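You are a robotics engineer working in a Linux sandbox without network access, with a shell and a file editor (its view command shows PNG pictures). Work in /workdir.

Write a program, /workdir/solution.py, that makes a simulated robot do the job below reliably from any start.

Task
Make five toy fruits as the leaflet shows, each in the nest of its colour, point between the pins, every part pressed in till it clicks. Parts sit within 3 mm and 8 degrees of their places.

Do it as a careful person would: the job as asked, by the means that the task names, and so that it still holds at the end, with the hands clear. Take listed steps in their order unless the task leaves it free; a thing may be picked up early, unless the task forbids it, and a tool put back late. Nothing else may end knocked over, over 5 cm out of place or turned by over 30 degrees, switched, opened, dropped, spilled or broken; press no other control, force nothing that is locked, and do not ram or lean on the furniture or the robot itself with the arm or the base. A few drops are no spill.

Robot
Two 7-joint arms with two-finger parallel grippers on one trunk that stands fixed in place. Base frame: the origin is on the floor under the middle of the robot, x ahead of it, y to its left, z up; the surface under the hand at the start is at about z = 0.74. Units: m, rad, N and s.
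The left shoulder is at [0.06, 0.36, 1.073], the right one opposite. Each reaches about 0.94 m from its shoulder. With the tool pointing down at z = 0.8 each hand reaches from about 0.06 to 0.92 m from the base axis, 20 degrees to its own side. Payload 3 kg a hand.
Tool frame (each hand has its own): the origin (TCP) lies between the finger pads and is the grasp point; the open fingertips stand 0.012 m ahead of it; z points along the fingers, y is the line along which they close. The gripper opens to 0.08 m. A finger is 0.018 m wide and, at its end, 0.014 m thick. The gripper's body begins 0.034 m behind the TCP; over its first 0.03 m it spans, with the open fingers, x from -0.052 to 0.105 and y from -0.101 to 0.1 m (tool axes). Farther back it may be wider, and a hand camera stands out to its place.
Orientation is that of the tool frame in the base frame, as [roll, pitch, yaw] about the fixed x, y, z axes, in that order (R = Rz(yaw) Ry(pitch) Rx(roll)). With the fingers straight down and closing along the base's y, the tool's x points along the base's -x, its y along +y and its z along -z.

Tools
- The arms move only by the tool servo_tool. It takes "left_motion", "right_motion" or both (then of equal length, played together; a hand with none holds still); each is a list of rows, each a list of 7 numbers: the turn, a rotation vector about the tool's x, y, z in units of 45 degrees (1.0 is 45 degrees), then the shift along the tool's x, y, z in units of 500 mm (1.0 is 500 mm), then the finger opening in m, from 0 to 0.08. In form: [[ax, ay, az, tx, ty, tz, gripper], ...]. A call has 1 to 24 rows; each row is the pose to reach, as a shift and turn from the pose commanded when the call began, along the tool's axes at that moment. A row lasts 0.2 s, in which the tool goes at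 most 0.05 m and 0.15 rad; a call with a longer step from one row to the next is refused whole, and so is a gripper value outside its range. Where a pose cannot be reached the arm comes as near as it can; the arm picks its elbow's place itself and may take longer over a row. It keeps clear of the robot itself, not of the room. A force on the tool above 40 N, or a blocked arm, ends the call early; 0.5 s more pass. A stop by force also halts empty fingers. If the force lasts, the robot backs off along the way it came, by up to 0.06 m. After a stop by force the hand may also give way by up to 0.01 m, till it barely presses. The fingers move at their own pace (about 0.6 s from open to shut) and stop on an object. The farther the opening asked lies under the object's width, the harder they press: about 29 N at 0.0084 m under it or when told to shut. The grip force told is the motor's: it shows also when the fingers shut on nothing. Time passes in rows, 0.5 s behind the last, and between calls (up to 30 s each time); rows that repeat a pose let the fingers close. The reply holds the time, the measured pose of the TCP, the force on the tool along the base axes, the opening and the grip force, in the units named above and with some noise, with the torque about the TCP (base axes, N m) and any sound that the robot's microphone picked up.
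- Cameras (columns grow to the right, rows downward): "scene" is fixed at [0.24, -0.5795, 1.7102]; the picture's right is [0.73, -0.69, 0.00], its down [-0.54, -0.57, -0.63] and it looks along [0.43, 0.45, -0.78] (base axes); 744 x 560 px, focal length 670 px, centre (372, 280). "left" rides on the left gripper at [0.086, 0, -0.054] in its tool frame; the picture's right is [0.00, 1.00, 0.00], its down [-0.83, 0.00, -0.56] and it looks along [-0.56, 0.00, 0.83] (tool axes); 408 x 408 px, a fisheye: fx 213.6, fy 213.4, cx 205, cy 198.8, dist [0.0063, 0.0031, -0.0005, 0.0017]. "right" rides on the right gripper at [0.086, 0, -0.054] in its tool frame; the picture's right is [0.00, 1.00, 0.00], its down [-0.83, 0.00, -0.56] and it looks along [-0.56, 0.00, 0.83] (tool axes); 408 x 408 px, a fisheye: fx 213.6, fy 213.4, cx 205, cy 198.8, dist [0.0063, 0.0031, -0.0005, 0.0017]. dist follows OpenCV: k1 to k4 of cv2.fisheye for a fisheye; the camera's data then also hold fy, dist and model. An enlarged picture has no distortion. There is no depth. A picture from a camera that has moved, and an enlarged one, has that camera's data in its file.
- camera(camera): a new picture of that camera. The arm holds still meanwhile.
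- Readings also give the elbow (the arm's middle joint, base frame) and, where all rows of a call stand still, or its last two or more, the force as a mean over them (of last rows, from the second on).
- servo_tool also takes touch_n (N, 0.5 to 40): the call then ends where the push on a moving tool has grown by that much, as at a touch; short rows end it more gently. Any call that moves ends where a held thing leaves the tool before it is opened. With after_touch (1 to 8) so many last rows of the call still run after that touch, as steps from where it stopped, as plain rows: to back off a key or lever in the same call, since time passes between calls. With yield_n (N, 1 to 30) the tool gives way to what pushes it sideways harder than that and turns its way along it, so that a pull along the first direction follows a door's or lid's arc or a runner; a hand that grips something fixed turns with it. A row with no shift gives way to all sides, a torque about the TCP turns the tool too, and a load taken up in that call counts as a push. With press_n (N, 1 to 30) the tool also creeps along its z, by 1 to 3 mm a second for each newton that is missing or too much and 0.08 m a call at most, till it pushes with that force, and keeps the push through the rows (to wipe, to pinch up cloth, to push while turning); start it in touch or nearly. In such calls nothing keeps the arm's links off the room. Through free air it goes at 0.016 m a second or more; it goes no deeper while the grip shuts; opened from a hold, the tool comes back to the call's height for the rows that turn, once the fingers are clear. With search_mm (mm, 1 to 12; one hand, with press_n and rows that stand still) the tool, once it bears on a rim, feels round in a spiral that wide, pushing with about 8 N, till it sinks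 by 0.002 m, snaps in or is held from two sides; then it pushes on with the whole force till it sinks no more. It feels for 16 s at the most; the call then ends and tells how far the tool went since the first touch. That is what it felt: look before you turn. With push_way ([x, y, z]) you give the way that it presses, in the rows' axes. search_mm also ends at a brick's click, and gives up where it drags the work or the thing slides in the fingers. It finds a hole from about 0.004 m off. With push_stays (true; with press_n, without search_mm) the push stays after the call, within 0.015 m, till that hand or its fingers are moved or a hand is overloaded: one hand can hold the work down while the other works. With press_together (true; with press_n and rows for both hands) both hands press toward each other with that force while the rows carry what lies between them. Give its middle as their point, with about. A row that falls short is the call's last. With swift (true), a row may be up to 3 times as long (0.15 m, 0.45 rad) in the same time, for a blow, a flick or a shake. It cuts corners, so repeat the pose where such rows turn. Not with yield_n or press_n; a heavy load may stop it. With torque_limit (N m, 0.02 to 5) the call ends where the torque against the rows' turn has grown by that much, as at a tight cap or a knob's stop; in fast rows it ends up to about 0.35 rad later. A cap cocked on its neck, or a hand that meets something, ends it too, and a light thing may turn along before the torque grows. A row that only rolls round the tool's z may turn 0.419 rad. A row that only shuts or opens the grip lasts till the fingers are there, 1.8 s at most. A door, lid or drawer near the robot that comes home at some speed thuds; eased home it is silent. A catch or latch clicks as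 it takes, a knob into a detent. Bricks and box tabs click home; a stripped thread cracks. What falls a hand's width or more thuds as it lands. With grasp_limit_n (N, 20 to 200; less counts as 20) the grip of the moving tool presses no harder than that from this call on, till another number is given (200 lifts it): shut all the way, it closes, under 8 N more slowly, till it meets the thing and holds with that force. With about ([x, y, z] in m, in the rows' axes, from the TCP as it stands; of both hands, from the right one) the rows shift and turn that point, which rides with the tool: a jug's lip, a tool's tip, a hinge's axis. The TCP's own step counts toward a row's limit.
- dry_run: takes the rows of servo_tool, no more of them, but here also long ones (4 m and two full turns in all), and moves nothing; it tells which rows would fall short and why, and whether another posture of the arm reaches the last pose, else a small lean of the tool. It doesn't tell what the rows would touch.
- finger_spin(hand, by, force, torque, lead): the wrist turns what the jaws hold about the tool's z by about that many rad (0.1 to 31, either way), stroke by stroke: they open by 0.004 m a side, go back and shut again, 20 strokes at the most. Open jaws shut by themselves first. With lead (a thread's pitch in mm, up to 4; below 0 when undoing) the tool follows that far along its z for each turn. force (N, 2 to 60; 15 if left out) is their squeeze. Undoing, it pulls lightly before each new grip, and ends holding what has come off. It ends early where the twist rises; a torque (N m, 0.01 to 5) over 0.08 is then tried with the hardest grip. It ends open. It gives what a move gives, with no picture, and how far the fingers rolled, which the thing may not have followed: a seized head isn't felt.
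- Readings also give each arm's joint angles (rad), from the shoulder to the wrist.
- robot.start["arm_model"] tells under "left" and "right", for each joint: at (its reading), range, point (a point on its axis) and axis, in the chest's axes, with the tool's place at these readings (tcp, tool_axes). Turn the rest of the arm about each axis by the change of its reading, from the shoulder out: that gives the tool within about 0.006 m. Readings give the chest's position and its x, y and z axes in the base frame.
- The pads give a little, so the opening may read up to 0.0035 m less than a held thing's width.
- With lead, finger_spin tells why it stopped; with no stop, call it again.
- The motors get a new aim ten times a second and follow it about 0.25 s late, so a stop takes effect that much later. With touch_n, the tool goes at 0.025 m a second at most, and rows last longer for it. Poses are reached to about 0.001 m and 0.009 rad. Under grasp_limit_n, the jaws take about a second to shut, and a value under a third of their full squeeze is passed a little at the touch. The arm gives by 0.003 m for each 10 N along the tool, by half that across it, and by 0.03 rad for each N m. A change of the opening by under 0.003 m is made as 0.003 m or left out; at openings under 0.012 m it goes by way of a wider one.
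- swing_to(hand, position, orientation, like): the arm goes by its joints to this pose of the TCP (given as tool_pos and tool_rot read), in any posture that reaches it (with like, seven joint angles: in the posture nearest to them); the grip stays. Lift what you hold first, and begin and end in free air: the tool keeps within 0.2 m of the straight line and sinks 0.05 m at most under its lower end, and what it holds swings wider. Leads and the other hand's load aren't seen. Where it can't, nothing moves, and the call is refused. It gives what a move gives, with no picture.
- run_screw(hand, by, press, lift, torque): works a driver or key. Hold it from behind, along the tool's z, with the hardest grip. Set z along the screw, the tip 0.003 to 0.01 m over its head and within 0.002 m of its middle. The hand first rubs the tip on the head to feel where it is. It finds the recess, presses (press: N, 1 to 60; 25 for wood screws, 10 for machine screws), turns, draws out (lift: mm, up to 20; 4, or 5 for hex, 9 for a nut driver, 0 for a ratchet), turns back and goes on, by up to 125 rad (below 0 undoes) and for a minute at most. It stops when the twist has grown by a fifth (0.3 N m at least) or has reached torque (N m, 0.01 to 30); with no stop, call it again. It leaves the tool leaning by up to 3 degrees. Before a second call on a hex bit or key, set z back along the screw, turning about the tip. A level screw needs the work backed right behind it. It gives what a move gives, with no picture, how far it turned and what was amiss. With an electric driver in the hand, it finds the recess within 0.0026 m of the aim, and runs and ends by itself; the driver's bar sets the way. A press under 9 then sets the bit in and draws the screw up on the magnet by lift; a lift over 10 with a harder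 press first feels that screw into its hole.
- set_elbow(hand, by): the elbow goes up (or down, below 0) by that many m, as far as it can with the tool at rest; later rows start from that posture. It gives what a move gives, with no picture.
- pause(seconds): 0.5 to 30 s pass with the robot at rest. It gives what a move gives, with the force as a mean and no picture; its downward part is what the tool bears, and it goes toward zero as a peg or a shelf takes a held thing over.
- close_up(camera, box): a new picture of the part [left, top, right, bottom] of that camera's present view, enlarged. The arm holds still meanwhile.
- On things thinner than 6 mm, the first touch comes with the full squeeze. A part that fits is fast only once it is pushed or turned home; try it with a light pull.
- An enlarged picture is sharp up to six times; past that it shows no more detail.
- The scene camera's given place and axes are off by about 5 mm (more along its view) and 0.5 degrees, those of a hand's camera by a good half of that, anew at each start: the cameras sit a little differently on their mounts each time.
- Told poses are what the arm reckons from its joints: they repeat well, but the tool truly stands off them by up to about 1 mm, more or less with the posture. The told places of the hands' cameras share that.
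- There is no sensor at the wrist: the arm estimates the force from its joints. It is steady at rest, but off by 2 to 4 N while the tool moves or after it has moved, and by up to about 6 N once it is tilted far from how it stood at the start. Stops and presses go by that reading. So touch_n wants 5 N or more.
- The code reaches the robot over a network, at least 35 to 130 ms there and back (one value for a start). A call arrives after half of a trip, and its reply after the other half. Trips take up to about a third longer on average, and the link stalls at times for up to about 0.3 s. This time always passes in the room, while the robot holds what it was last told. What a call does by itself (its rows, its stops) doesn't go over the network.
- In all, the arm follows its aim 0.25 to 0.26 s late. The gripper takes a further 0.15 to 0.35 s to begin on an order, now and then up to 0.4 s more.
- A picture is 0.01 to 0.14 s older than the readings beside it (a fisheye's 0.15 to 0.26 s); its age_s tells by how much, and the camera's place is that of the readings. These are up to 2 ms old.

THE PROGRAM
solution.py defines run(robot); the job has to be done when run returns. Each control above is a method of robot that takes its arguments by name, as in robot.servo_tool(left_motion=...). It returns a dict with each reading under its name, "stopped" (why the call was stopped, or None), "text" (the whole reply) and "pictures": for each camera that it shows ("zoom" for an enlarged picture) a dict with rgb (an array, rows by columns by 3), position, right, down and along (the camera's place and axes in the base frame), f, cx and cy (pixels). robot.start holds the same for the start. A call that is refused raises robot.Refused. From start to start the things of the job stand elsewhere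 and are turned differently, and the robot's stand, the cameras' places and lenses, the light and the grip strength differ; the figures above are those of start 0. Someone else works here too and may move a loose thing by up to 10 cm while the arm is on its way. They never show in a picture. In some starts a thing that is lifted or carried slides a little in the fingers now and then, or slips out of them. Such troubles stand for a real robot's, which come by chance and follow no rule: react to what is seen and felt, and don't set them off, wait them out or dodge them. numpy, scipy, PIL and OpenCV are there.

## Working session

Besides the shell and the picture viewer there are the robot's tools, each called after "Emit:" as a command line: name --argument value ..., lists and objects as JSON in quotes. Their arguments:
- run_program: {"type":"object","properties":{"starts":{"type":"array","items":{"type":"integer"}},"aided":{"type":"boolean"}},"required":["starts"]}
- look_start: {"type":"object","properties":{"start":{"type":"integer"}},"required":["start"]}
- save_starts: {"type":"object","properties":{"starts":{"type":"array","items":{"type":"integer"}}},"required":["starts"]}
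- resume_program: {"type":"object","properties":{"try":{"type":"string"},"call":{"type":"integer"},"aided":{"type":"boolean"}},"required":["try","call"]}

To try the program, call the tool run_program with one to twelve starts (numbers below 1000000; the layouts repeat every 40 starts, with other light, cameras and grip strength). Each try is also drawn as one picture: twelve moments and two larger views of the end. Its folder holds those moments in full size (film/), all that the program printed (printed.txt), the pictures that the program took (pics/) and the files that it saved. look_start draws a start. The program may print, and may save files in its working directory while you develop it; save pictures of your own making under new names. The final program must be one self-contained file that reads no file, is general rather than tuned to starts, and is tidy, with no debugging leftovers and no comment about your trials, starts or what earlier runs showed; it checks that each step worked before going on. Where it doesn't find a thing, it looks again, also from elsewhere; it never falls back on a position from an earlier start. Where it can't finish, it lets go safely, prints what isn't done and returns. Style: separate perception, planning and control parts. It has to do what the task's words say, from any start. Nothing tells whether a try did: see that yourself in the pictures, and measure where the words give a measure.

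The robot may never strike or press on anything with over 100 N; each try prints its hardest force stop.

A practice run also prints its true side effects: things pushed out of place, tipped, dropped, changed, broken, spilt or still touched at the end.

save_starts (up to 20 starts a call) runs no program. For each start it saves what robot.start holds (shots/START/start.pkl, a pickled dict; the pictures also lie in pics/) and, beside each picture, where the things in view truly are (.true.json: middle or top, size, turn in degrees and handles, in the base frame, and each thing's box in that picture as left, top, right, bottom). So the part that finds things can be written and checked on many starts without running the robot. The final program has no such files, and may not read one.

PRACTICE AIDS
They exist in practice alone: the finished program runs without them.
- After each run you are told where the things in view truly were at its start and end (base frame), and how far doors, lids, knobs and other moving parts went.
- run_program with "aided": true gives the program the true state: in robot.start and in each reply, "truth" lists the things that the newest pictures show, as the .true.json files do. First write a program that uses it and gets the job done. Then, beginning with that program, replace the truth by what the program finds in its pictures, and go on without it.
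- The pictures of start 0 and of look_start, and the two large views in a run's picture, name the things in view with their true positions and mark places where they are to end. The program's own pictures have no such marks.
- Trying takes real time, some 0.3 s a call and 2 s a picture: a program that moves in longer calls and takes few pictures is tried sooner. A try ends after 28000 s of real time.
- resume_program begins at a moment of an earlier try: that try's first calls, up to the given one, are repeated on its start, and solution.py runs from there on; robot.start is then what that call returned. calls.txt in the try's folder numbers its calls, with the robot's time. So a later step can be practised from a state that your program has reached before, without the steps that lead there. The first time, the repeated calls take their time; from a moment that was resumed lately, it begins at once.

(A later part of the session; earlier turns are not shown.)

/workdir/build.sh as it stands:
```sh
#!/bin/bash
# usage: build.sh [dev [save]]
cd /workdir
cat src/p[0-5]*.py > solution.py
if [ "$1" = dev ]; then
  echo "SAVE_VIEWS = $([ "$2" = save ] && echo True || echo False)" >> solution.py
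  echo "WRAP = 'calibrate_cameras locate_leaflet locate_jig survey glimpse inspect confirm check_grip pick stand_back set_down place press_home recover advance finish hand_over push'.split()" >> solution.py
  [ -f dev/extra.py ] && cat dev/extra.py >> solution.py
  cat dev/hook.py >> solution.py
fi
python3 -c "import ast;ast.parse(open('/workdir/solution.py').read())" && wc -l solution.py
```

```bash
cd /workdir; cat src/p5*.py
```

```text
# ---------------------------------------------------------------------------------------
# The job: perception, planning and control put together
# ---------------------------------------------------------------------------------------

PATIENCE = 16       # moves spent on a step before it is put off, and again before it is given up
# Places from which the table is searched, group by group.
VANTAGES = [[(0.58, -0.3, 1.0), (0.58, 0.15, 1.0)]]
VANTAGES += [[(x, y, 0.94)] for x in (0.68, 0.48) for y in (-0.1, -0.42, 0.25)]
# Where on a lying part the fingertips press, and how far apart they stand for it.
FINGERTIP_PRESS = {"back": (shift(z=0.8 * MM), 0.018), "sprig": (shift(4.4 * MM, 0, 3.3 * MM), 0.0),
                   "face": (shift(z=16.8 * MM), 0.0)}


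class Job:
    """Makes one move at a time, and looks again before the next."""

    def __init__(self, robot):
        self.link = Link(robot)
        self.hands = {side: Hand(self.link, side) for side in ("left", "right")}
        self.arms = {side: hand.arm for side, hand in self.hands.items()}
        self.world = World()
        self.active = None

    @property
    def new_joints(self):
        """How many more joints were heard to close than are on record; below 0 after one has popped."""
        return self.link.clicks - self.world.joints()

    # Moving about

    def travel(self, hand, goal):
        """Go to a pose by a way that clears the things on the table."""
        if lies_level(goal) != lies_level(hand.pose):
            turned = goal if lies_level(goal) else HAND_DOWN
            hand.swing(rigid((0.5, 0.45 * hand.arm.shoulder[1], 1.0), turned[:3, :3]))
        obstacles = self.world.obstacles([each.load for each in self.hands.values()])
        hand.move(*route(hand.arm, hand.pose, goal, hand.opening, obstacles))

    def park(self, hand):
        home = shift(0.42, 1.25 * hand.arm.shoulder[1], 1.0) @ HAND_DOWN
        if distance(hand.pose, home) > 0.03:
            self.travel(hand, home)
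        if hand.twisted:
            hand.swing()

    def take_hand(self, side):
        """Give one hand the table, with the other out of its way."""
        for hand in self.hands.values():
            if hand.side != side or (hand.twisted and hand.load is None):
                self.park(hand)
        self.active = side
        return self.hands[side]

    def nearest_hand(self, tool):
        """The hand that takes a pose with ease, the one at work if it can."""
        return self.take_hand(max(self.arms, key=lambda side: min(self.arms[side].reserve(tool), 0.02)
                                  + 0.01 * (side == self.active)))

    # Finding things

    def scan(self, place):
        """Pictures of the table round a place, from above it."""
        hand = self.take_hand("left" if place[1] > 0 else "right")
        hand.set_jaws(0.08)
        self.travel(hand, shift(*place) @ HAND_DOWN)
        camera = (hand.pose @ hand.mount)[:3, 3]
        tiles = camera + grid([0.12, 0.75], [-0.58, 0, 0.58], [-1]) * (camera[2] - PART_Z)
        return hand, [hand.look(tile, 0.45 * np.linalg.norm(tile - camera)) for tile in tiles]

    def calibrate_cameras(self):
        for hand in self.hands.values():
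            hand.set_jaws(0.08)
            self.park(hand)
        for side, hand in self.hands.items():
            for x in (0.42, 0.34, 0.5):
                self.travel(hand, shift(x, 0.7 * hand.arm.shoulder[1], 0.92) @ HAND_DOWN)
                if hand.calibrate():
                    break
            else:
                raise Trouble(f"the {side} camera does not show the finger pads")

    def locate_leaflet(self):
        hand = self.take_hand("right")
        target = np.array([0.92, -0.1, TABLE_Z + 0.08])
        views = []
        for y in (0.02, -0.26):
            yaw = np.degrees(np.arctan2(target[1] - y, 0.42))
            self.travel(hand, shift(0.52, y, 1.02) @ turn("z", yaw) @ turn("y", -28) @ HAND_DOWN)
            views.append(hand.look(target, 0.4))
        fit = find_leaflet(views)
        if fit.quality > 0.15:
            self.world.leaflet = fit.pose

    def locate_jig(self):
        for place in itertools.chain(*VANTAGES):
            guess = rough_jig(self.scan(place)[1])
            above = shift(*np.clip(guess[:2, 3], -0.45, 0.68), 0.95) @ HAND_DOWN
            hand = self.nearest_hand(above)
            self.travel(hand, above)
            view = hand.look(guess[:3, 3], 0.19)
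            fit = fit_jig(view, guess, 6)
            colours = label_colours(view, fit.pose)
            if fit.quality > FAIR_FIT and len(set(colours)) == len(colours):
                self.world.jig = fit.pose
                self.world.nests = [Nest(*pair, {}) for pair in zip(colours, LABEL_OFFSETS)]
                return
        raise Trouble("the jig was not found")

    def glimpse(self, place, sightings, patches):
        """Scan from a place; add the parts that lie level to sightings, other colour to patches."""
        world = self.world
        hand, views = self.scan(place)
        for colour, seen in sightings.items():
            seated = [part for part in world.parts if part.seated]
            hidden = world.lookalikes(colour, seated, 4 * MM)
            tried = []
            for spot in (spot for view in views for spot in coloured_spots(view.without(hidden), colour)):
                known = tried + [fit.pose[:3, 3] for _, fit in seen]
                if not on_table(spot) or any(np.linalg.norm(spot - other) < 0.022 for other in known):
                    continue
                tried.append(spot)
                kind, fit = identify(hand.look(spot, 0.045).without(hidden), colour, spot)
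                if fit.quality < GOOD_FIT or not on_table(fit.pose[:3, 3]):
                    patches[colour].append((fit.quality, spot))
                elif all(distance(fit.pose, other.pose) > 0.012 for _, other in seen):
                    seen.append((kind, fit))

    def survey(self, needed):
        """Find the loose parts anew, from more and more places until the needed ones are there."""
        world = self.world
        sightings = {colour: [] for colour in COLOURS if world.loose(colour)}
        inspected = []
        for places in VANTAGES:
            patches = {colour: [] for colour in sightings}
            for place in places:
                self.glimpse(place, sightings, patches)
            for colour, seen in sightings.items():
                world.assign(colour, seen)
            for part in needed:
                if part.missing and self.search(part, patches[part.colour], inspected):
                    sightings[part.colour].append((part.kind, Fit(part.pose, 1.0)))
            if not any(part.missing for part in needed):
                return
        # A part that shows clearly nowhere is half hidden, as a sprig is that stands in a shell.
        for part, _, fit in sorted(inspected, key=lambda entry: -entry[2].quality):
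            if part.missing and fit.quality >= POOR_FIT:
                part.pose, part.missing, part.hidden = fit.pose, False, True

    def search(self, part, patches, inspected):
        """Inspect the likeliest patches, and the place where a part was lost, until it is found."""
        spots = [spot for _, spot in sorted(patches, key=lambda entry: -entry[0])[:3]]
        spots += [] if part.pose is None else [np.r_[part.pose[:2, 3], PART_Z]]
        for spot in spots:
            known = [place for other, place, _ in inspected if other is part]
            known += [other.pose[:3, 3] for other in self.world.loose(part.colour) if not other.missing]
            if all(np.linalg.norm(spot - place) > 0.02 for place in known):
                inspected.append((part, spot, self.inspect(part, spot)))
                if not part.missing:
                    return True
        return False

    def look_at(self, hand, part, point, radius):
        """A picture for measuring a part, blind to other things of its colour."""
        hidden = self.world.lookalikes(part.colour, self.world.placed([part]), 1.5 * MM)
        return hand.look(point, radius).without(hidden)

    def inspect(self, part, spot):
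        """Measure a part that may lie in any way near a spot, looking from several sides."""
        obstacles = self.world.obstacles()
        looks = {side: plan_looks(arm, spot, obstacles) for side, arm in self.arms.items()}
        hand = self.take_hand(max(looks, key=lambda side: looks[side][0] + 0.1 * (side == self.active)))
        hand.set_jaws(0.08)
        views = []
        for tool in looks[hand.side][1]:
            self.travel(hand, tool)
            views.append(self.look_at(hand, part, spot, 0.05))
        fit = find_tumbled(views, part.kind, part.colour, spot) if views else Fit(None, 0.0)
        if part.kind == "face" and fit.quality > 0 and self.world.on_its_back(part, fit.pose, 3 * MM):
            fit = find_level(views, part.kind, part.colour, fit.pose[:3, 3])
        part.hidden = fit.quality >= POOR_FIT and not part.missing and agree(fit.pose, part.pose)
        part.missing, part.stray = not (part.hidden or fit.quality >= FAIR_FIT), False
        if not part.missing:
            part.pose = fit.pose
        return fit

    def confirm(self, hand, part):
        """Measure a loose part anew from close by; it is a stray unless it lies much as expected."""
        view = self.look_at(hand, part, part.pose[:3, 3], 0.038)
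        fit = find_part([view], part.kind, part.colour, around(part.pose, [0], [-20, 20]), 0.02,
                        spread=(4, 4, 4, 2, 2, 10))
        if part.kind == "face" and lean(fit.pose) < 20 and self.world.on_its_back(part, fit.pose, 10 * MM):
            fit.pose = align_groove(view, fit.pose)
        clear = fit.quality >= (FAIR_FIT if agree(fit.pose, part.pose) else GOOD_FIT)
        if clear:
            part.pose = fit.pose
        part.stray, part.hidden = not (clear or part.hidden), False
        return not part.stray

    def measure_seat(self, hand, kind, nest, tool):
        """Measure a seat from close by with the hand that is to use it, turned as it will be."""
        world = self.world
        if kind == "back":
            label = world.label(nest)[:3, 3]
            self.travel(hand, look_pose(tool, label + [0, 0, 0.01]))
            fit = fit_jig(hand.look(label, 0.07), world.jig, 2)
            if fit.quality > 0.45:
                world.jig = fit.pose
        else:
            back = nest.parts["back"]
            self.travel(hand, look_pose(tool, back.pose[:3, 3]))
            fit = fit_nested_back(hand.look(back.pose[:3, 3], 0.032), back.colour, back.pose)
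            if fit.quality > 0.5:
                back.pose = fit.pose
        return world.seat(kind, nest)

    def check_grip(self, hand, strict=True):
        """Measure how the held part sits in the fingers; if strict, only a small slide will do."""
        part, guess = hand.load, hand.pose @ hand.grip
        fit = find_held(self.look_at(hand, part, guess[:3, 3], 0.03), part.kind, part.colour, guess)
        slide = max(distance(fit.pose, guess) / (2 * MM), angle(fit.pose, guess) / 4) if strict else 0
        if slide <= 3 and fit.quality >= (FAIR_FIT if slide < 1 else GOOD_FIT):
            hand.grip = inverse(hand.pose) @ fit.pose
        elif strict:
            raise Trouble(f"the {part} has shifted in the fingers")

    # Handling parts

    def approach(self, hand, part, tool):
        """Look at a part from behind the pose that is to take it; return whether it lies as planned."""
        planned = part.pose
        hand.set_jaws(0.06)
        self.travel(hand, look_pose(tool, planned[:3, 3]))
        seen = self.confirm(hand, part)
        return seen and distance(part.pose, planned) < 0.01 and angle(part.pose, planned) < 12

    def pick(self, hand, part, grasp):
        """Grip and lift a part that the hand has approached."""
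        world = self.world
        for other in world.placed([part]):
            if not other.seated and distance(other.pose, part.pose) < 0.075:
                self.confirm(hand, other)
        tool = grasp.tool(part.pose, world.floor(part.pose[:3, 3]) - 2 * MM)
        part.failed.append(grasp)
        hand.set_jaws(best_opening(tool, grasp.hold.width, world.obstacles([part]))[0])
        hand.move(tool @ shift(z=-0.028), exact=True)
        hand.feel_toward(tool)
        if (inverse(hand.pose) @ grasp.tool(part.pose))[2, 3] + grasp.hold.depth > FINGERTIP + 2.5 * MM:
            raise Trouble(f"the fingers met something beside the {part}")
        hand.take(part, part.pose, grasp)
        part.pressed = False
        hand.rise(0.035)
        part.failed.clear()
        part.shoves.clear()

    def push(self, part):
        """Shove a part that lies awkwardly aside; return whether there was room to try."""
        stroke = plan_push(self.world, self.arms, part)
        if stroke is None:
            return False
        side, start, end = stroke
        hand, before = self.take_hand(side), part.pose
        way = unit((end - start)[:3, 3])
        part.shoves.append(way)
        hand.set_jaws(0.0)
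        self.travel(hand, shift(z=0.04) @ start)
        part.stray = True
        if not hand.feel_toward(start):
            hand.feel_toward(end)
            part.pose = rigid(0.8 * distance(hand.pose, start) * way) @ before
            hand.move(rigid(-3 * MM * way) @ hand.pose)
        hand.rise(0.04)
        self.inspect(part, part.pose[:3, 3])
        if distance(part.pose, before) > 8 * MM:
            part.failed.clear()
            part.shoves.clear()
        return True

    def stand_back(self, hand, part, pose):
        """Leave a part that was let go at pose, and measure how it has come to lie."""
        part.pose = pose
        hand.move(look_pose(hand.pose, pose[:3, 3]))
        hand.set_jaws(0.06)
        self.confirm(hand, part)

    def set_down(self, hand, goal=None):
        """Lay the held part on the table, by touch."""
        if goal is None:
            goal = plan_rest(self.world, hand.arm, hand.load, hand.grip)
        tool = goal @ inverse(hand.grip)
        self.travel(hand, shift(z=0.03) @ tool)
        hand.feel_toward(shift(z=-3 * MM) @ tool, force=6)
        self.stand_back(hand, hand.release(), goal)

    def hand_over(self, giver):
        """Pass the held part from hand to hand until it can be laid down the right way up."""
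        part = giver.load
        taking, meeting = plan_handover(self.world, self.arms, part, giver.grasp)
        taker = self.hands[taking.side]
        taker.set_jaws(taking.hold.width + 0.012)
        self.travel(giver, meeting @ inverse(giver.grip))
        self.travel(taker, taking.tool(meeting) @ shift(z=-0.08))
        self.check_grip(giver, strict=False)
        pose = giver.pose @ giver.grip
        taker.move(taking.tool(pose) @ shift(z=-0.028), exact=True)
        if taker.feel_toward(taking.tool(pose)):
            raise Trouble(f"the hands touched while passing the {part}")
        taker.take(part, pose, taking)
        giver.release(gap=0.08)
        if giver.back_off(0.025):
            taker.release(gap=0.08)
            part.stray = True
            raise Trouble(f"the {part} sticks to the {giver.side} hand")
        giver.move(giver.pose @ shift(z=-0.06))
        if abs(taking.pitch) > 90:
            self.hand_over(taker)
        else:
            self.set_down(self.take_hand(taker.side))

    def place(self, hand, nest):
        """Lay the held part on its seat, without pressing it."""
        part = hand.load
        seat = self.measure_seat(hand, part.kind, nest, self.world.seat(part.kind, nest) @ inverse(hand.grip))
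        self.check_grip(hand)
        tool = seat @ inverse(hand.grip)
        hand.move(shift(z=0.03) @ tool)
        if hand.feel_toward(shift(z=6 * MM) @ tool, force=8):
            raise Trouble(f"the {part} met something above its seat")
        for height in (6 * MM, 1 * MM):
            hand.move(shift(z=height) @ tool, exact=True)
        self.stand_back(hand, hand.release(), seat)

    def ready(self, part, nest):
        """Whether a part only wants pressing."""
        return not part.pressed and lies_in_place(part, self.world.seat(part.kind, nest), self.new_joints > 0)

    def press_home(self, part, nest):
        """Press a part that lies on its seat with the fingertips, if a last look finds it in place."""
        seat = self.world.seat(part.kind, nest)
        hand = self.nearest_hand(seat @ HAND_DOWN)
        if not (self.approach(hand, part, seat @ HAND_DOWN) and self.ready(part, nest)):
            return
        touch, opening = FINGERTIP_PRESS[part.kind]
        tool = rigid((part.pose @ touch)[:3, 3], seat[:3, :3]) @ HAND_DOWN @ shift(z=-FINGERTIP)
        hand.set_jaws(opening)
        self.travel(hand, shift(z=0.03) @ tool)
        hand.move(shift(z=4 * MM) @ tool, exact=True)
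        part.pressed = part.stray = True
        hand.push_down()
        if self.new_joints > 0:
            nest.add(part, seat)
            self.link.clicks = self.world.joints()
        hand.rise(0.035)

    def transfer(self, part, nest):
        """Take a part one move nearer to its seat."""
        for other in self.world.intruders(part, self.world.seat(part.kind, nest)):
            if not self.push(other):
                raise Trouble(f"the {other} lies in the way of the {part}")
            return
        plan = plan_transfer(self.world, self.arms, part, nest, self.active)
        if (plan is None or len(part.failed) > 2 * len(part.shoves) + 2) and self.push(part):
            return
        if plan is None:
            part.stray = True
            raise Trouble(f"neither hand can take the {part}")
        hand = self.take_hand(plan.grasp.side)
        as_planned = self.approach(hand, part, plan.grasp.tool(part.pose))
        if not as_planned or self.ready(part, nest):
            return
        self.pick(hand, part, plan.grasp)
        if self.new_joints < 0:
            raise Trouble(f"a joint popped as the {part} was lifted")
        if plan.target == "seat":
            self.place(hand, nest)
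        elif plan.target == "table":
            self.set_down(hand, plan.goal)
        else:
            self.hand_over(hand)

    def clear_hands(self):
        """After trouble: draw the hands back, and lay down or give up what they hold."""
        self.link.call("pause", seconds=1.5)
        for hand in sorted(self.hands.values(), key=lambda hand: hand.load is not None):
            part = hand.load
            if part is not None and hand.opening < EMPTY_GRIP:
                part.pose, part.missing, hand.load = hand.pose @ hand.grip, True, None
            if hand.load is not None and self.new_joints > 0:
                self.stand_back(hand, hand.release(), hand.pose @ hand.grip)
            at_work = hand.pose[2, 3] < TRAVEL_Z - 0.02 or lies_level(hand.pose)
            if hand.load is None and at_work and hand.back_off(0.04):
                self.let_go()
                raise Trouble(f"the {hand.side} hand is caught")
            if hand.twisted:
                hand.swing()
            if hand.load is not None:
                self.set_down(self.take_hand(hand.side))

    def let_go(self):
        """The last resort: open every hand that holds something."""
        for hand in self.hands.values():
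            if hand.load is not None:
                hand.load.missing = True
                hand.release(gap=0.03)

    def recover(self):
        for _ in range(3):
            try:
                return self.clear_hands()
            except Trouble as trouble:
                print(f"While recovering: {trouble}")
        self.let_go()

    # Working through the leaflet

    def locate(self, part):
        """Look for a part if its place is in doubt; return whether it is known."""
        for hand in self.hands.values():
            if part.kind == "sprig" and (part.stray or part.missing) and hand.feels_something():
                hand.load = part
                self.hand_over(self.take_hand(hand.side))
        for _ in range(3):
            if part.stray and not part.missing:
                self.inspect(part, part.pose[:3, 3])
            if part.missing:
                self.survey([part])
            if part.missing or not part.stray:
                break
        return not part.missing

    def advance(self, kind, nest):
        """Make the next move toward getting a part clicked home; return whether it was found."""
        part = self.world.part_for(kind, nest)
        if not self.locate(part):
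            print(f"The {kind} of the {nest.colour} fruit was not found.")
            return False
        if self.ready(part, nest):
            self.press_home(part, nest)
        else:
            self.transfer(part, nest)
        return True

    def review(self):
        """After a joint was heard to pop, go over the topmost parts until the loose one is found."""
        for nest in self.world.nests:
            if nest.parts and self.new_joints < 0:
                part = nest.remove_top()
                self.press_home(part, nest)
                if part.pressed:
                    nest.add(part, self.world.seat(part.kind, nest))
        self.link.clicks = max(self.link.clicks, self.world.joints())

    def work(self):
        """Find everything, then take the leaflet's steps until all are done or given up."""
        world = self.world
        self.calibrate_cameras()
        self.locate_leaflet()
        self.locate_jig()
        self.survey(world.parts)
        world.note_layout()
        moves = Counter()
        while True:
            try:
                self.review()
                steps = [step for step in world.steps() if moves[step] < 2 * PATIENCE]
                if not steps:
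                    return
                step = min(steps, key=lambda step: moves[step] >= PATIENCE)
                moves[step] += 1
                if not self.advance(*step):
                    moves[step] += PATIENCE
            except Trouble as trouble:
                print(f"Trouble: {trouble}")
                self.recover()

    def finish(self):
        undone = [f"{nest.colour} {kind}" for nest in self.world.nests for kind in KINDS
                  if kind not in nest.parts]
        if self.world.nests:
            print("Not done: " + ", ".join(undone) if undone else "All five fruits are made.")
        for hand in self.hands.values():
            self.park(hand)


def run(robot):
    job = Job(robot)
    for stage in (job.work, job.finish):
        try:
            stage()
        except Exception as error:
            print(f"Not done: {error}")
            job.recover()
```

```bash
cd /workdir; cat src/p4*.py; cat dev/x_drop2.py; cat dev/hook.py; cat dev/dr.py
```

```text
# ---------------------------------------------------------------------------------------
# Control
# ---------------------------------------------------------------------------------------

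EMPTY_GRIP = 1.5 * MM
# Postures with the elbow up and so away from the walls: the tool pointing down, or level and inward.
POSTURE_DOWN, POSTURE_LEVEL = [0, 0, 0, 2, 0, 1, 0], [0, 0.3, 0, 2.3, 1.7, 1.5, -0.8]


class Trouble(Exception):
    """A step did not work out; the job looks again and tries anew."""


class Link:
    """Calls to the robot, with its latest readings and a count of the joints that were heard to close."""

    def __init__(self, robot):
        self.robot = robot
        self.readings = robot.start
        self.clicks = 0

    def call(self, name, **arguments):
        try:
            reply = getattr(self.robot, name)(**arguments)
        except self.robot.Refused as refusal:
            raise Trouble(f"{name} was refused: {refusal}") from refusal
        if "left_tool_pos" in reply:
            self.readings = reply
        sounds = " ".join(line for line in reply["text"].splitlines() if line.startswith("heard"))
        self.clicks += sounds.count("snap") + sounds.count("click") - sounds.count("pop")
        return reply


class Hand:
    """One gripper with its camera."""

    def __init__(self, link, side):
        self.link, self.side = link, side
        self.arm = Arm(link.robot.start, side)
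        self.jaws = float(np.clip(self.opening, 0, 0.08))
        self.mount = CAMERA_MOUNT
        self.white = np.ones(3, np.float32)
        self.load = None                # the part that it holds
        self.grasp = None               # how that part was taken
        self.grip = None                # its pose in the tool's frame

    @property
    def pose(self):
        readings = self.link.readings
        return rigid(readings[self.side + "_tool_pos"],
                     Rotation.from_euler("xyz", readings[self.side + "_tool_rot"]).as_matrix())

    @property
    def opening(self):
        return self.link.readings[self.side + "_opening"]

    @property
    def twisted(self):
        """Whether the elbow has wandered to the side, which costs the wrist its range."""
        return abs(self.link.readings[self.side + "_joint angles"][2]) > 0.9

    def swing(self, goal=None):
        """Draw back into free air and go from there by the joints, to arrive with the elbow up.
        Without a goal the tool stays in that place."""
        x, y, z = self.pose[:3, 3]
        if z < 0.95:
            for place in (x, y, z + 0.05), (min(x, 0.55), y, 0.97):
                self.follow(self.arm.between(self.pose, rigid(place, self.pose[:3, :3])))
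        goal = self.pose if goal is None else goal
        self.link.call("swing_to", hand=self.side, position=goal[:3, 3].tolist(),
                       orientation=Rotation.from_matrix(goal[:3, :3]).as_euler("xyz").tolist(),
                       like=POSTURE_LEVEL if lies_level(goal) else POSTURE_DOWN)

    def play(self, steps, **options):
        """Play rows given as poses in the tool's present frame; return why they stopped, if so."""
        rows = [[*map(float, np.r_[rotation_vector(step) / 45, step[:3, 3] / 0.5]), self.jaws]
                for step in steps]
        stopped = self.link.call("servo_tool", **{self.side + "_motion": rows}, **options)["stopped"]
        if self.load is not None and self.opening < EMPTY_GRIP:
            raise Trouble(f"the {self.load} slipped out of the fingers")
        return stopped

    def follow(self, poses):
        poses = poses + poses[-1:] * 2
        for first in range(0, len(poses), 16):
            here = inverse(self.pose)
            stopped = self.play([here @ pose for pose in poses[first:first + 16]])
            if stopped:
                raise Trouble(f"the {self.side} arm {stopped}")

    def move(self, *corners, exact=False):
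        """Go by straight lines; an exact move then takes out what the arm fell short by."""
        legs = zip((self.pose,) + corners, corners)
        self.follow([pose for start, end in legs for pose in self.arm.between(start, end)])
        goal = corners[-1]
        for _ in range(2):
            if distance(self.pose, goal) > (0.35 * MM if exact else 5 * MM):
                self.follow(self.arm.between(self.pose, goal))
        if distance(self.pose, goal) > (2.5 * MM if exact else 20 * MM):
            raise Trouble(f"the {self.side} arm fell short")

    def feel_toward(self, goal, force=7):
        """Go ever more slowly toward a pose until it is reached; return whether the hand touched."""
        step = inverse(self.pose) @ goal
        way = np.r_[step[:3, 3] / MM, rotation_vector(step)]
        shares = 1 - np.linspace(1, 0, 21)[1:] ** 2.2
        return bool(self.play([twist(share * way) for share in shares], touch_n=force))

    def rise(self, height):
        self.move(shift(z=height) @ self.pose)

    def back_off(self, length):
        """Draw back along the fingers; return whether something held on to the hand."""
        return self.feel_toward(self.pose @ shift(z=-length), force=15)

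    def set_jaws(self, opening):
        if opening != self.jaws:
            self.jaws = float(min(opening, 0.08))
            self.play([np.eye(4)] * 3)

    def take(self, part, pose, grasp):
        """Shut the fingers on a part that lies at pose."""
        grip, width = inverse(self.pose) @ pose, grasp.hold.width
        self.set_jaws(0.0)
        if not -6 * MM < self.opening - width < 3 * MM:
            self.set_jaws(width + 7 * MM)
            raise Trouble(f"the fingers missed the {part}")
        self.load, self.grasp, self.grip = part, grasp, grip

    def feels_something(self):
        """Shut the fingers; return whether anything is between them."""
        self.set_jaws(0.0)
        return self.opening >= EMPTY_GRIP

    def release(self, gap=7 * MM):
        """Open the fingers a little; return the part that they held."""
        part, self.load = self.load, None
        self.set_jaws(self.opening + gap)
        return part

    def push_down(self):
        """Push straight down, harder and harder until something clicks."""
        clicks = self.link.clicks
        for force in (16, 23, 30):
            if self.link.clicks <= clicks:
                down = [float(-component) for component in self.pose[2, :3]]
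                self.play([np.eye(4)] * 10, press_n=force, push_way=down)

    def look(self, point, radius):
        """An enlarged picture of what lies within a radius of a point."""
        camera = self.pose @ self.mount
        lens = self.link.robot.start["pictures"][self.side]
        size = np.array(lens["rgb"].shape[1::-1])
        local = transform(inverse(camera), point)
        off_axis = np.arctan2(np.hypot(*local[:2]), local[2])
        middle = unit(local[:2]) * off_axis * lens["f"] + [lens["cx"], lens["cy"]]
        half = np.clip(np.arctan(radius / np.linalg.norm(local)) * lens["f"], 30, 140)
        middle = np.clip(middle, half, size - half)
        box = [int(round(value)) for value in (*(middle - half), *(middle + half))]
        picture = self.link.call("close_up", camera=self.side, box=box)["pictures"]["zoom"]
        fingers = [transform(self.pose, cloud) for cloud in finger_clouds(self.opening)]
        return View(picture, camera, self.white).without(fingers)

    def calibrate(self):
        """Learn the camera's tint and, from the pads that it sees, its true place on the hand."""
        picture = self.link.call("camera", camera=self.side)["pictures"][self.side]
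        self.white = white_balance(picture["rgb"][40:230, 60:350])
        views = [self.look(transform(self.pose, np.array([0, side * (self.opening / 2 + 0.005), 0.003])),
                           0.02) for side in (-1, 1)]
        for view in views:
            view.pose, view.blind = CAMERA_MOUNT, 0 * view.blind
        fit = calibrate_mount(views, self.opening)
        if fit.quality > 0.6:
            self.mount = fit.pose
        return fit.quality > 0.6

# ---- experiment: backs and sprigs only; every sprig is let go at a random row of a carry, twice ----
_rng = np.random.default_rng()
_dropped = Counter()
_play = Hand.play
def _play2(self, steps, **options):
    part = self.load
    moving = [k for k, s in enumerate(steps) if k == 0 or distance(s, steps[k - 1]) > 0.002]
    if (part is not None and not options and _dropped[id(part)] < 2 and part.kind == 'sprig' and _T['target'] == 'seat'
            and distance(steps[-1], np.eye(4)) > 0.008):
        hits = [k for k in moving if _rng.random() < 0.12]
        if hits:
            k = hits[0]; _dropped[id(part)] += 1
            steps = steps[:k + 4]; steps += steps[-1:] * (k + 4 - len(steps))
            rows = [[*map(float, np.r_[rotation_vector(s) / 45, s[:3, 3] / 0.5]), 0.0 if i < k - 1 else float(self.opening + 0.012)] for i, s in enumerate(steps)]
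            self.link.call("servo_tool", **{self.side + "_motion": rows})
            self.link.call("pause", seconds=0.5)
            _log('DROP', str(part), _p(self.pose))
            return _play(self, [np.eye(4)] * 3)
    return _play(self, steps, **options)
Hand.play = _play2
_T = dict(target=None)
_pt0 = plan_transfer
def plan_transfer(*a):
    p = _pt0(*a); _T['target'] = p and p.target; return p
World.steps = lambda self: [(kind, nest) for stage, kind in enumerate(KINDS[:2]) for nest in self.nests if len(nest.parts) == stage]
QUIET = True


# ======================= dev hook =======================
import pickle as _pk, time as _tm, traceback as _tb
np.set_printoptions(precision=2, suppress=True, linewidth=170)
VERBOSE = globals().get('VERBOSE', False)
_LOG = open("log.txt", "w", buffering=1)
_S = dict(n=0, t=0.0, truth={}, ov=0, save=SAVE_VIEWS)
def _log(*a):
    print(f"[{_S['n']:4d} {_S['t']:6.1f}]", *a, file=_LOG)
def _p(T):
    return f"({T[0,3]*1e3:.1f},{T[1,3]*1e3:.1f},{T[2,3]*1e3:.1f}) h{heading(T):.1f} l{lean(T):.1f}"
def _d(T):
    return f"d{np.round(T[:3,3]*1e3,1)} r{np.round(rotation_vector(T),1)}"
_print = print
def print(*a, **k):
    if "file" not in k: _log("PRINT", *a)
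    if "file" in k or not globals().get("QUIET"): _print(*a, **k)
_call = Link.call
def _c(self, name, **kw):
    _S['n'] += 1
    r = _call(self, name, **kw)
    _S['t'] = r.get('time_s', _S['t'])
    if r.get('truth'):
        _S['truth'] = r['truth']
    if VERBOSE and name == 'servo_tool':
        side = 'left' if 'left_motion' in kw or kw.get('hand') == 'left' else 'right'
        _log('   v', side, len(kw[side + '_motion']), np.round(kw[side + '_motion'][-1], 2), r[side + '_tool_pos'], r[side + '_tool_rot'], r[side + '_joint angles'], r['text'].split('time_s')[0][:200].replace('\n', ' '))
    if 'right_elbow' in r and r['right_elbow'][1] < _S.get('elbow', 0): _S['elbow'] = r['right_elbow'][1]; _S['elbow_n'] = _S['n']
    if name == 'swing_to': _log('   swing', r[kw['hand'] + '_joint angles'], r[kw['hand'] + '_elbow'])
    heard = [l for l in r['text'].splitlines() if l.startswith('heard')]
    opts = {k: v for k, v in kw.items() if not k.endswith('motion') and k not in ('box', 'camera', 'push_way')}
    if r.get('stopped') or heard or opts:
        side = 'left' if 'left_motion' in kw or kw.get('hand') == 'left' else 'right'
        _log('   call', name, opts, 'STOPPED ' + str(r['stopped']) if r.get('stopped') else '', heard, r.get(side + '_wrist_force'), r.get(side + '_tool_pos'), r.get(side + '_opening'))
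    return r
Link.call = _c
_vi = View.__init__
def _v(self, picture, pose, white):
    _vi(self, picture, pose, white); self.picture = {k: picture[k] for k in ('rgb', 'f', 'cx', 'cy')}; self.white = white
View.__init__ = _v
_look = Hand.look
def _l(self, point, radius):
    v = _look(self, point, radius); v.n = _S['n']; v.tool = self.pose; v.side = self.side; v.opening = self.opening; v.truth = _S['truth']
    if _S['save']:
        _pk.dump(dict(picture=v.picture, white=v.white, pose=v.pose, tool=v.tool, side=v.side, opening=v.opening, truth=v.truth), open(f"v{v.n:04d}.pkl", "wb"))
    return v
Hand.look = _l
def _ov(v, shape, pose, text):
    im = np.clip(v.image * 1.2, 0, 255).astype(np.uint8); im[::4, ::4][v.blind[::4, ::4] > 0] = (0, 0, 255)
    try:
        for a in v.project(transform(pose, shape.outline(v, pose)[0]))[::2]:
            cv2.circle(im, tuple(np.rint(np.clip(a, -999, 999)).astype(int).tolist()), 1, (255, 255, 255), -1)
    except Exception: pass
    cv2.putText(im, f"{getattr(v,'n',0)} " + text, (2, 14), 0, 0.5, (0, 255, 255), 1)
    cv2.imwrite(f"ov{getattr(v,'n',0):04d}.jpg", im[..., ::-1])
def _terr(v, kind, colour, pose):
    tr = getattr(v, 'truth', None)
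    if not tr: return ''
    tr = tr['things'] if isinstance(tr, dict) else tr
    c = [t for t in tr if (('leaf sprig' in t['name']) if kind == 'sprig' else (colour in t['name'] and 'shell' in t['name']))]
    if not c: return ''
    ctr = transform(pose, np.array([-0.0006 if kind == 'sprig' else 0.0036, 0, 0]))
    t = min(c, key=lambda t: np.linalg.norm(np.array(t['centre'])[:2] - ctr[:2]) + 0.003 * (kind not in t['name']))
    return f"ERR {np.round((ctr - t['centre']) * 1e3, 1)} yaw {(heading(pose) - t['yaw'] - 90 + 180) % 360 - 180:.1f} [{t['name']}]"
_fp = find_part
def find_part(views, kind, colour, *a, **k):
    t = _tm.process_time(); f = _fp(views, kind, colour, *a, **k); view = views[-1]
    if _S['save']: _pk.dump(dict(kind=kind, colour=colour, a=a, k=k, pose=f.pose, q=f.quality, why=_S.get('why'), views=[v.n for v in views], blind=[np.packbits(v.blind) for v in views]), open(f"f{view.n:04d}.pkl", "wb"))
    _log(f"  find{len(views)} {kind} {colour} q{f.quality:.2f} {_p(f.pose)} {_terr(view, kind, colour, f.pose)} {_tm.process_time()-t:.1f}s")
    for v in views: _ov(v, SHAPES[kind], f.pose, f"{kind} {colour} q{f.quality:.2f}")
    return f
_ag = align_groove
def align_groove(view, pose):
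    p = _ag(view, pose); _log(f"  groove {_p(pose)} -> {_p(p)} {_terr(view, 'face', '', p)}")
    _pk.dump(dict(picture=view.picture, white=view.white, pose=view.pose, truth=view.truth, guess=pose), open(f"groove{view.n:04d}.pkl", "wb"))
    return p
_fj = fit_jig
def fit_jig(view, *a, **k):
    f = _fj(view, *a, **k); _log(f"  jig q{f.quality:.2f} {_p(f.pose)}"); _ov(view, LABELS, f.pose, f"jig q{f.quality:.2f}"); return f
_fo = fit_outline
def fit_outline(views, shape, colour, guess, *a, **k):
    f = _fo(views, shape, colour, guess, *a, **k)
    if 'visible' in k:
        v = views[0]; _log(f"  seat {colour} q{f.quality:.2f} {_p(guess)} -> {_p(f.pose)} {_terr(v, 'back', colour, f.pose)}"); _ov(v, shape, f.pose, f"seat q{f.quality:.2f}")
        _pk.dump(dict(picture=v.picture, white=v.white, pose=v.pose, tool=v.tool, side=v.side, opening=v.opening, truth=v.truth, colour=colour, guess=guess), open(f"seat{v.n:04d}.pkl", "wb"))
    return f
_fl = find_leaflet
def find_leaflet(views):
    t = _tm.process_time(); f = _fl(views); _log(f"  leaflet q{f.quality:.2f} {_p(f.pose)} {_tm.process_time()-t:.1f}s"); return f
_cm = calibrate_mount
def calibrate_mount(*a):
    f = _cm(*a); _log(f"  mount q{f.quality:.2f} {_d(inverse(CAMERA_MOUNT) @ f.pose)}"); return f
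_pt = plan_transfer
def plan_transfer(world, arms, part, *a, **k):
    t = _tm.process_time(); p = _pt(world, arms, part, *a, **k)
    if p is None or p.cost > 70:
        _pk.dump(dict(jig=world.jig, leaflet=world.leaflet, layout=world.layout, part=world.parts.index(part), nest=world.nests.index(a[0]), truth=_S['truth'],
                      parts=[(x.kind, x.colour, x.pose, x.missing, x.seated) for x in world.parts],
                      nests=[(n.colour, n.offset, {k: world.parts.index(v) for k, v in n.parts.items()}) for n in world.nests],
                      arms={s: vars(v) for s, v in arms.items()}), open(f"w{_S['n']:04d}.pkl", "wb"))
    _log(f"PLAN {part} at {_p(part.pose)}:", p and f"{p.grasp.side} {([k for k, v in globals().items() if v is p.grasp.hold] + ['EXTRA'])[0]} az{p.grasp.azimuth} p{p.grasp.pitch} {'F' * p.grasp.flipped} -> {p.target} cost {p.cost:.0f}", f"{_tm.process_time()-t:.1f}s"); return p
_wrap_done = 1
def _wrap(name):
    f = getattr(Job, name)
    def g(self, *a, **k):
        _S['why'] = name
        _log(name, *[str(x) if isinstance(x, (str, Part)) else getattr(x, 'side', None) or getattr(x, 'colour', '') for x in a])
        g0 = getattr(a[0], 'grip', None) if a else None
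        if name in ('confirm',) and isinstance(a[0], Hand): _log('  joints', a[0].side, self.link.readings[a[0].side + '_joint angles'])
        r = f(self, *a, **k)
        if name == 'check_grip': _log('  slide', _d(inverse(g0) @ a[0].grip), a[0].opening)
        if name == 'pick': _log('  grip', _d(a[0].grip), a[0].opening)
        if isinstance(r, np.ndarray) and r.shape == (4, 4): _log("  ->", name, _p(r), _d(r) if name in ('pick', 'measure_in_hand') else '', {s: h.opening for s, h in self.hands.items()})
        return r
    setattr(Job, name, g)
for _n in WRAP:
    if hasattr(Job, _n): _wrap(_n)
_run = run
def run(robot):
    try:
        _run(robot)
    except Exception:
        _log(_tb.format_exc()); _print(_tb.format_exc())
    _log("END cpu", _tm.process_time())
    _print("calls", _S['n'], "time", _S['t'], "elbow", _S.get("elbow"), _S.get("elbow_n"))
"""episodes after drops: python3 dev/dr.py 069 [min moves]"""
import re,glob,sys,collections
least=int(sys.argv[2]) if len(sys.argv)>2 else 4
tot=collections.Counter(); holds=collections.defaultdict(collections.Counter)
for f in sorted(glob.glob(f'/workdir/runs/{sys.argv[1]}_*/log.txt')):
    L=open(f).read().splitlines(); ep=None; eps=[]
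    for i,l in enumerate(L):
        if ('] DROP' in l or ('PRINT Trouble' in l and re.search('left the tool|slipped',l) and ep is None)):
            if ep is not None: ep['end']='ok'
            ep=dict(n=int(l[1:5]),ev=[],end='FAIL'); eps.append(ep)
        elif ep is not None:
            m=re.search(r'PLAN (.*) at \(([-\d.]+),([-\d.]+),([-\d.]+)\) h([-\d.]+) l([-\d.]+): (?:None|(\w+) (\w+) az([-\d.]+) p(-?\d+) F? -> (\w+).* cost (\d+))',l)
            if m:
                j=i+1
                while j<len(L) and '] advance' not in L[j]: j+=1
                seg='\n'.join(L[i:j]); t=re.search(r'Trouble:? (.*)',seg)
                res='push' if '] inspect' in seg and '] push' in seg and '] pick' not in seg else '-' if '] pick' not in seg else 'ok' if not t or 'DROP' in seg else 'met' if 'met some' in t[1] else 'miss' if 'missed' in t[1] else 'slip' if re.search('slipped|left the tool',t[1]) else 'shift' if 'shifted' in t[1] else t[1][:25]
                if 'passed its limit' in seg: res+='!'
                ep['ev'].append(f"{l[1:5].strip()}:z{float(m[4])-740:.0f}/l{float(m[6]):.0f} {(m[8] or 'None')[:4]}{m[10] or ''}>{(m[11] or '')[:1]}({m[12]}) {res}")
                if res not in('-','push'): holds[(m[8],m[11],'up' if float(m[6])<90 else 'down')][res]+=1
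            elif 'not found' in l: ep['ev'].append(l[1:5].strip()+':NOTFOUND')
            elif "heard: snap" in l: ep['end']='ok'; ep=None
    for e in eps:
        tot[e['end']]+=1; tot['moves']+=len(e['ev'])
        if len(e['ev'])>=least or e['end']!='ok': print(f.split('/')[-2][4:],e['n'],e['end'],len(e['ev']),' | '.join(e['ev'][:int(sys.argv[3]) if len(sys.argv)>3 else 8]))
print(dict(tot))
for k in sorted(holds,key=str): print(k,dict(holds[k]))
```

```bash
cd /workdir; sed -n 310,340p src/p3_plan.py; cp dev/x_drop2.py dev/extra.py; ./build.sh dev
```

```text
def route(arm, start, end, opening, obstacles):
    """Corners of a way over the things on the table, drawn back from whatever is in the way."""
    if distance(start, end) < 0.02 and angle(start, end) < 15:
        return [end]
    best = (-np.inf, None)
    for back, extra in sorted(itertools.product((0, 0.05, 0.1, 0.2), (0, 0.03, 0.07)), key=sum):
        over = [shift(z=max(0, TRAVEL_Z + extra - pose[2, 3])) @ pose for pose in (start, end)]
        corners = [start, over[0], shift(-back) @ over[0], shift(-back) @ over[1], over[1], end]
        corners = [b for a, b in zip(corners, corners[1:]) if not np.allclose(a, b)]
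        poses = [pose for a, b in zip([start] + corners, corners) for pose in arm.between(a, b)
                 if min(distance(pose, start), distance(pose, end)) > 0.015
                 or min(angle(pose, start), angle(pose, end)) > 10]
        gap = min((min(clearance(pose, opening, obstacles), 3 * arm.reserve(pose) + 0.01)
                   for pose in poses), default=1)
        if gap > 0.012:
            return corners
        best = max(best, (gap, corners), key=lambda entry: entry[0])
    return best[1]


@dataclass(frozen=True, eq=False)
class Hold:
    """A way to grip a part: across its width, the pads bearing on a line through a point."""
    point: np.ndarray               # a pose whose y axis is that line
    depth: float                    # where the line lies along the fingers, from the TCP
    width: float
    azimuths: tuple = (0,)          # turns about the part's z at which the pads still fit
    corner: float = 0.0             # how far the line lies off the pads' middle, toward their leading corners
    pitches: tuple = tuple(range(-180, 180, 5))     # turns of the fingers about the line

2045 solution.py
```

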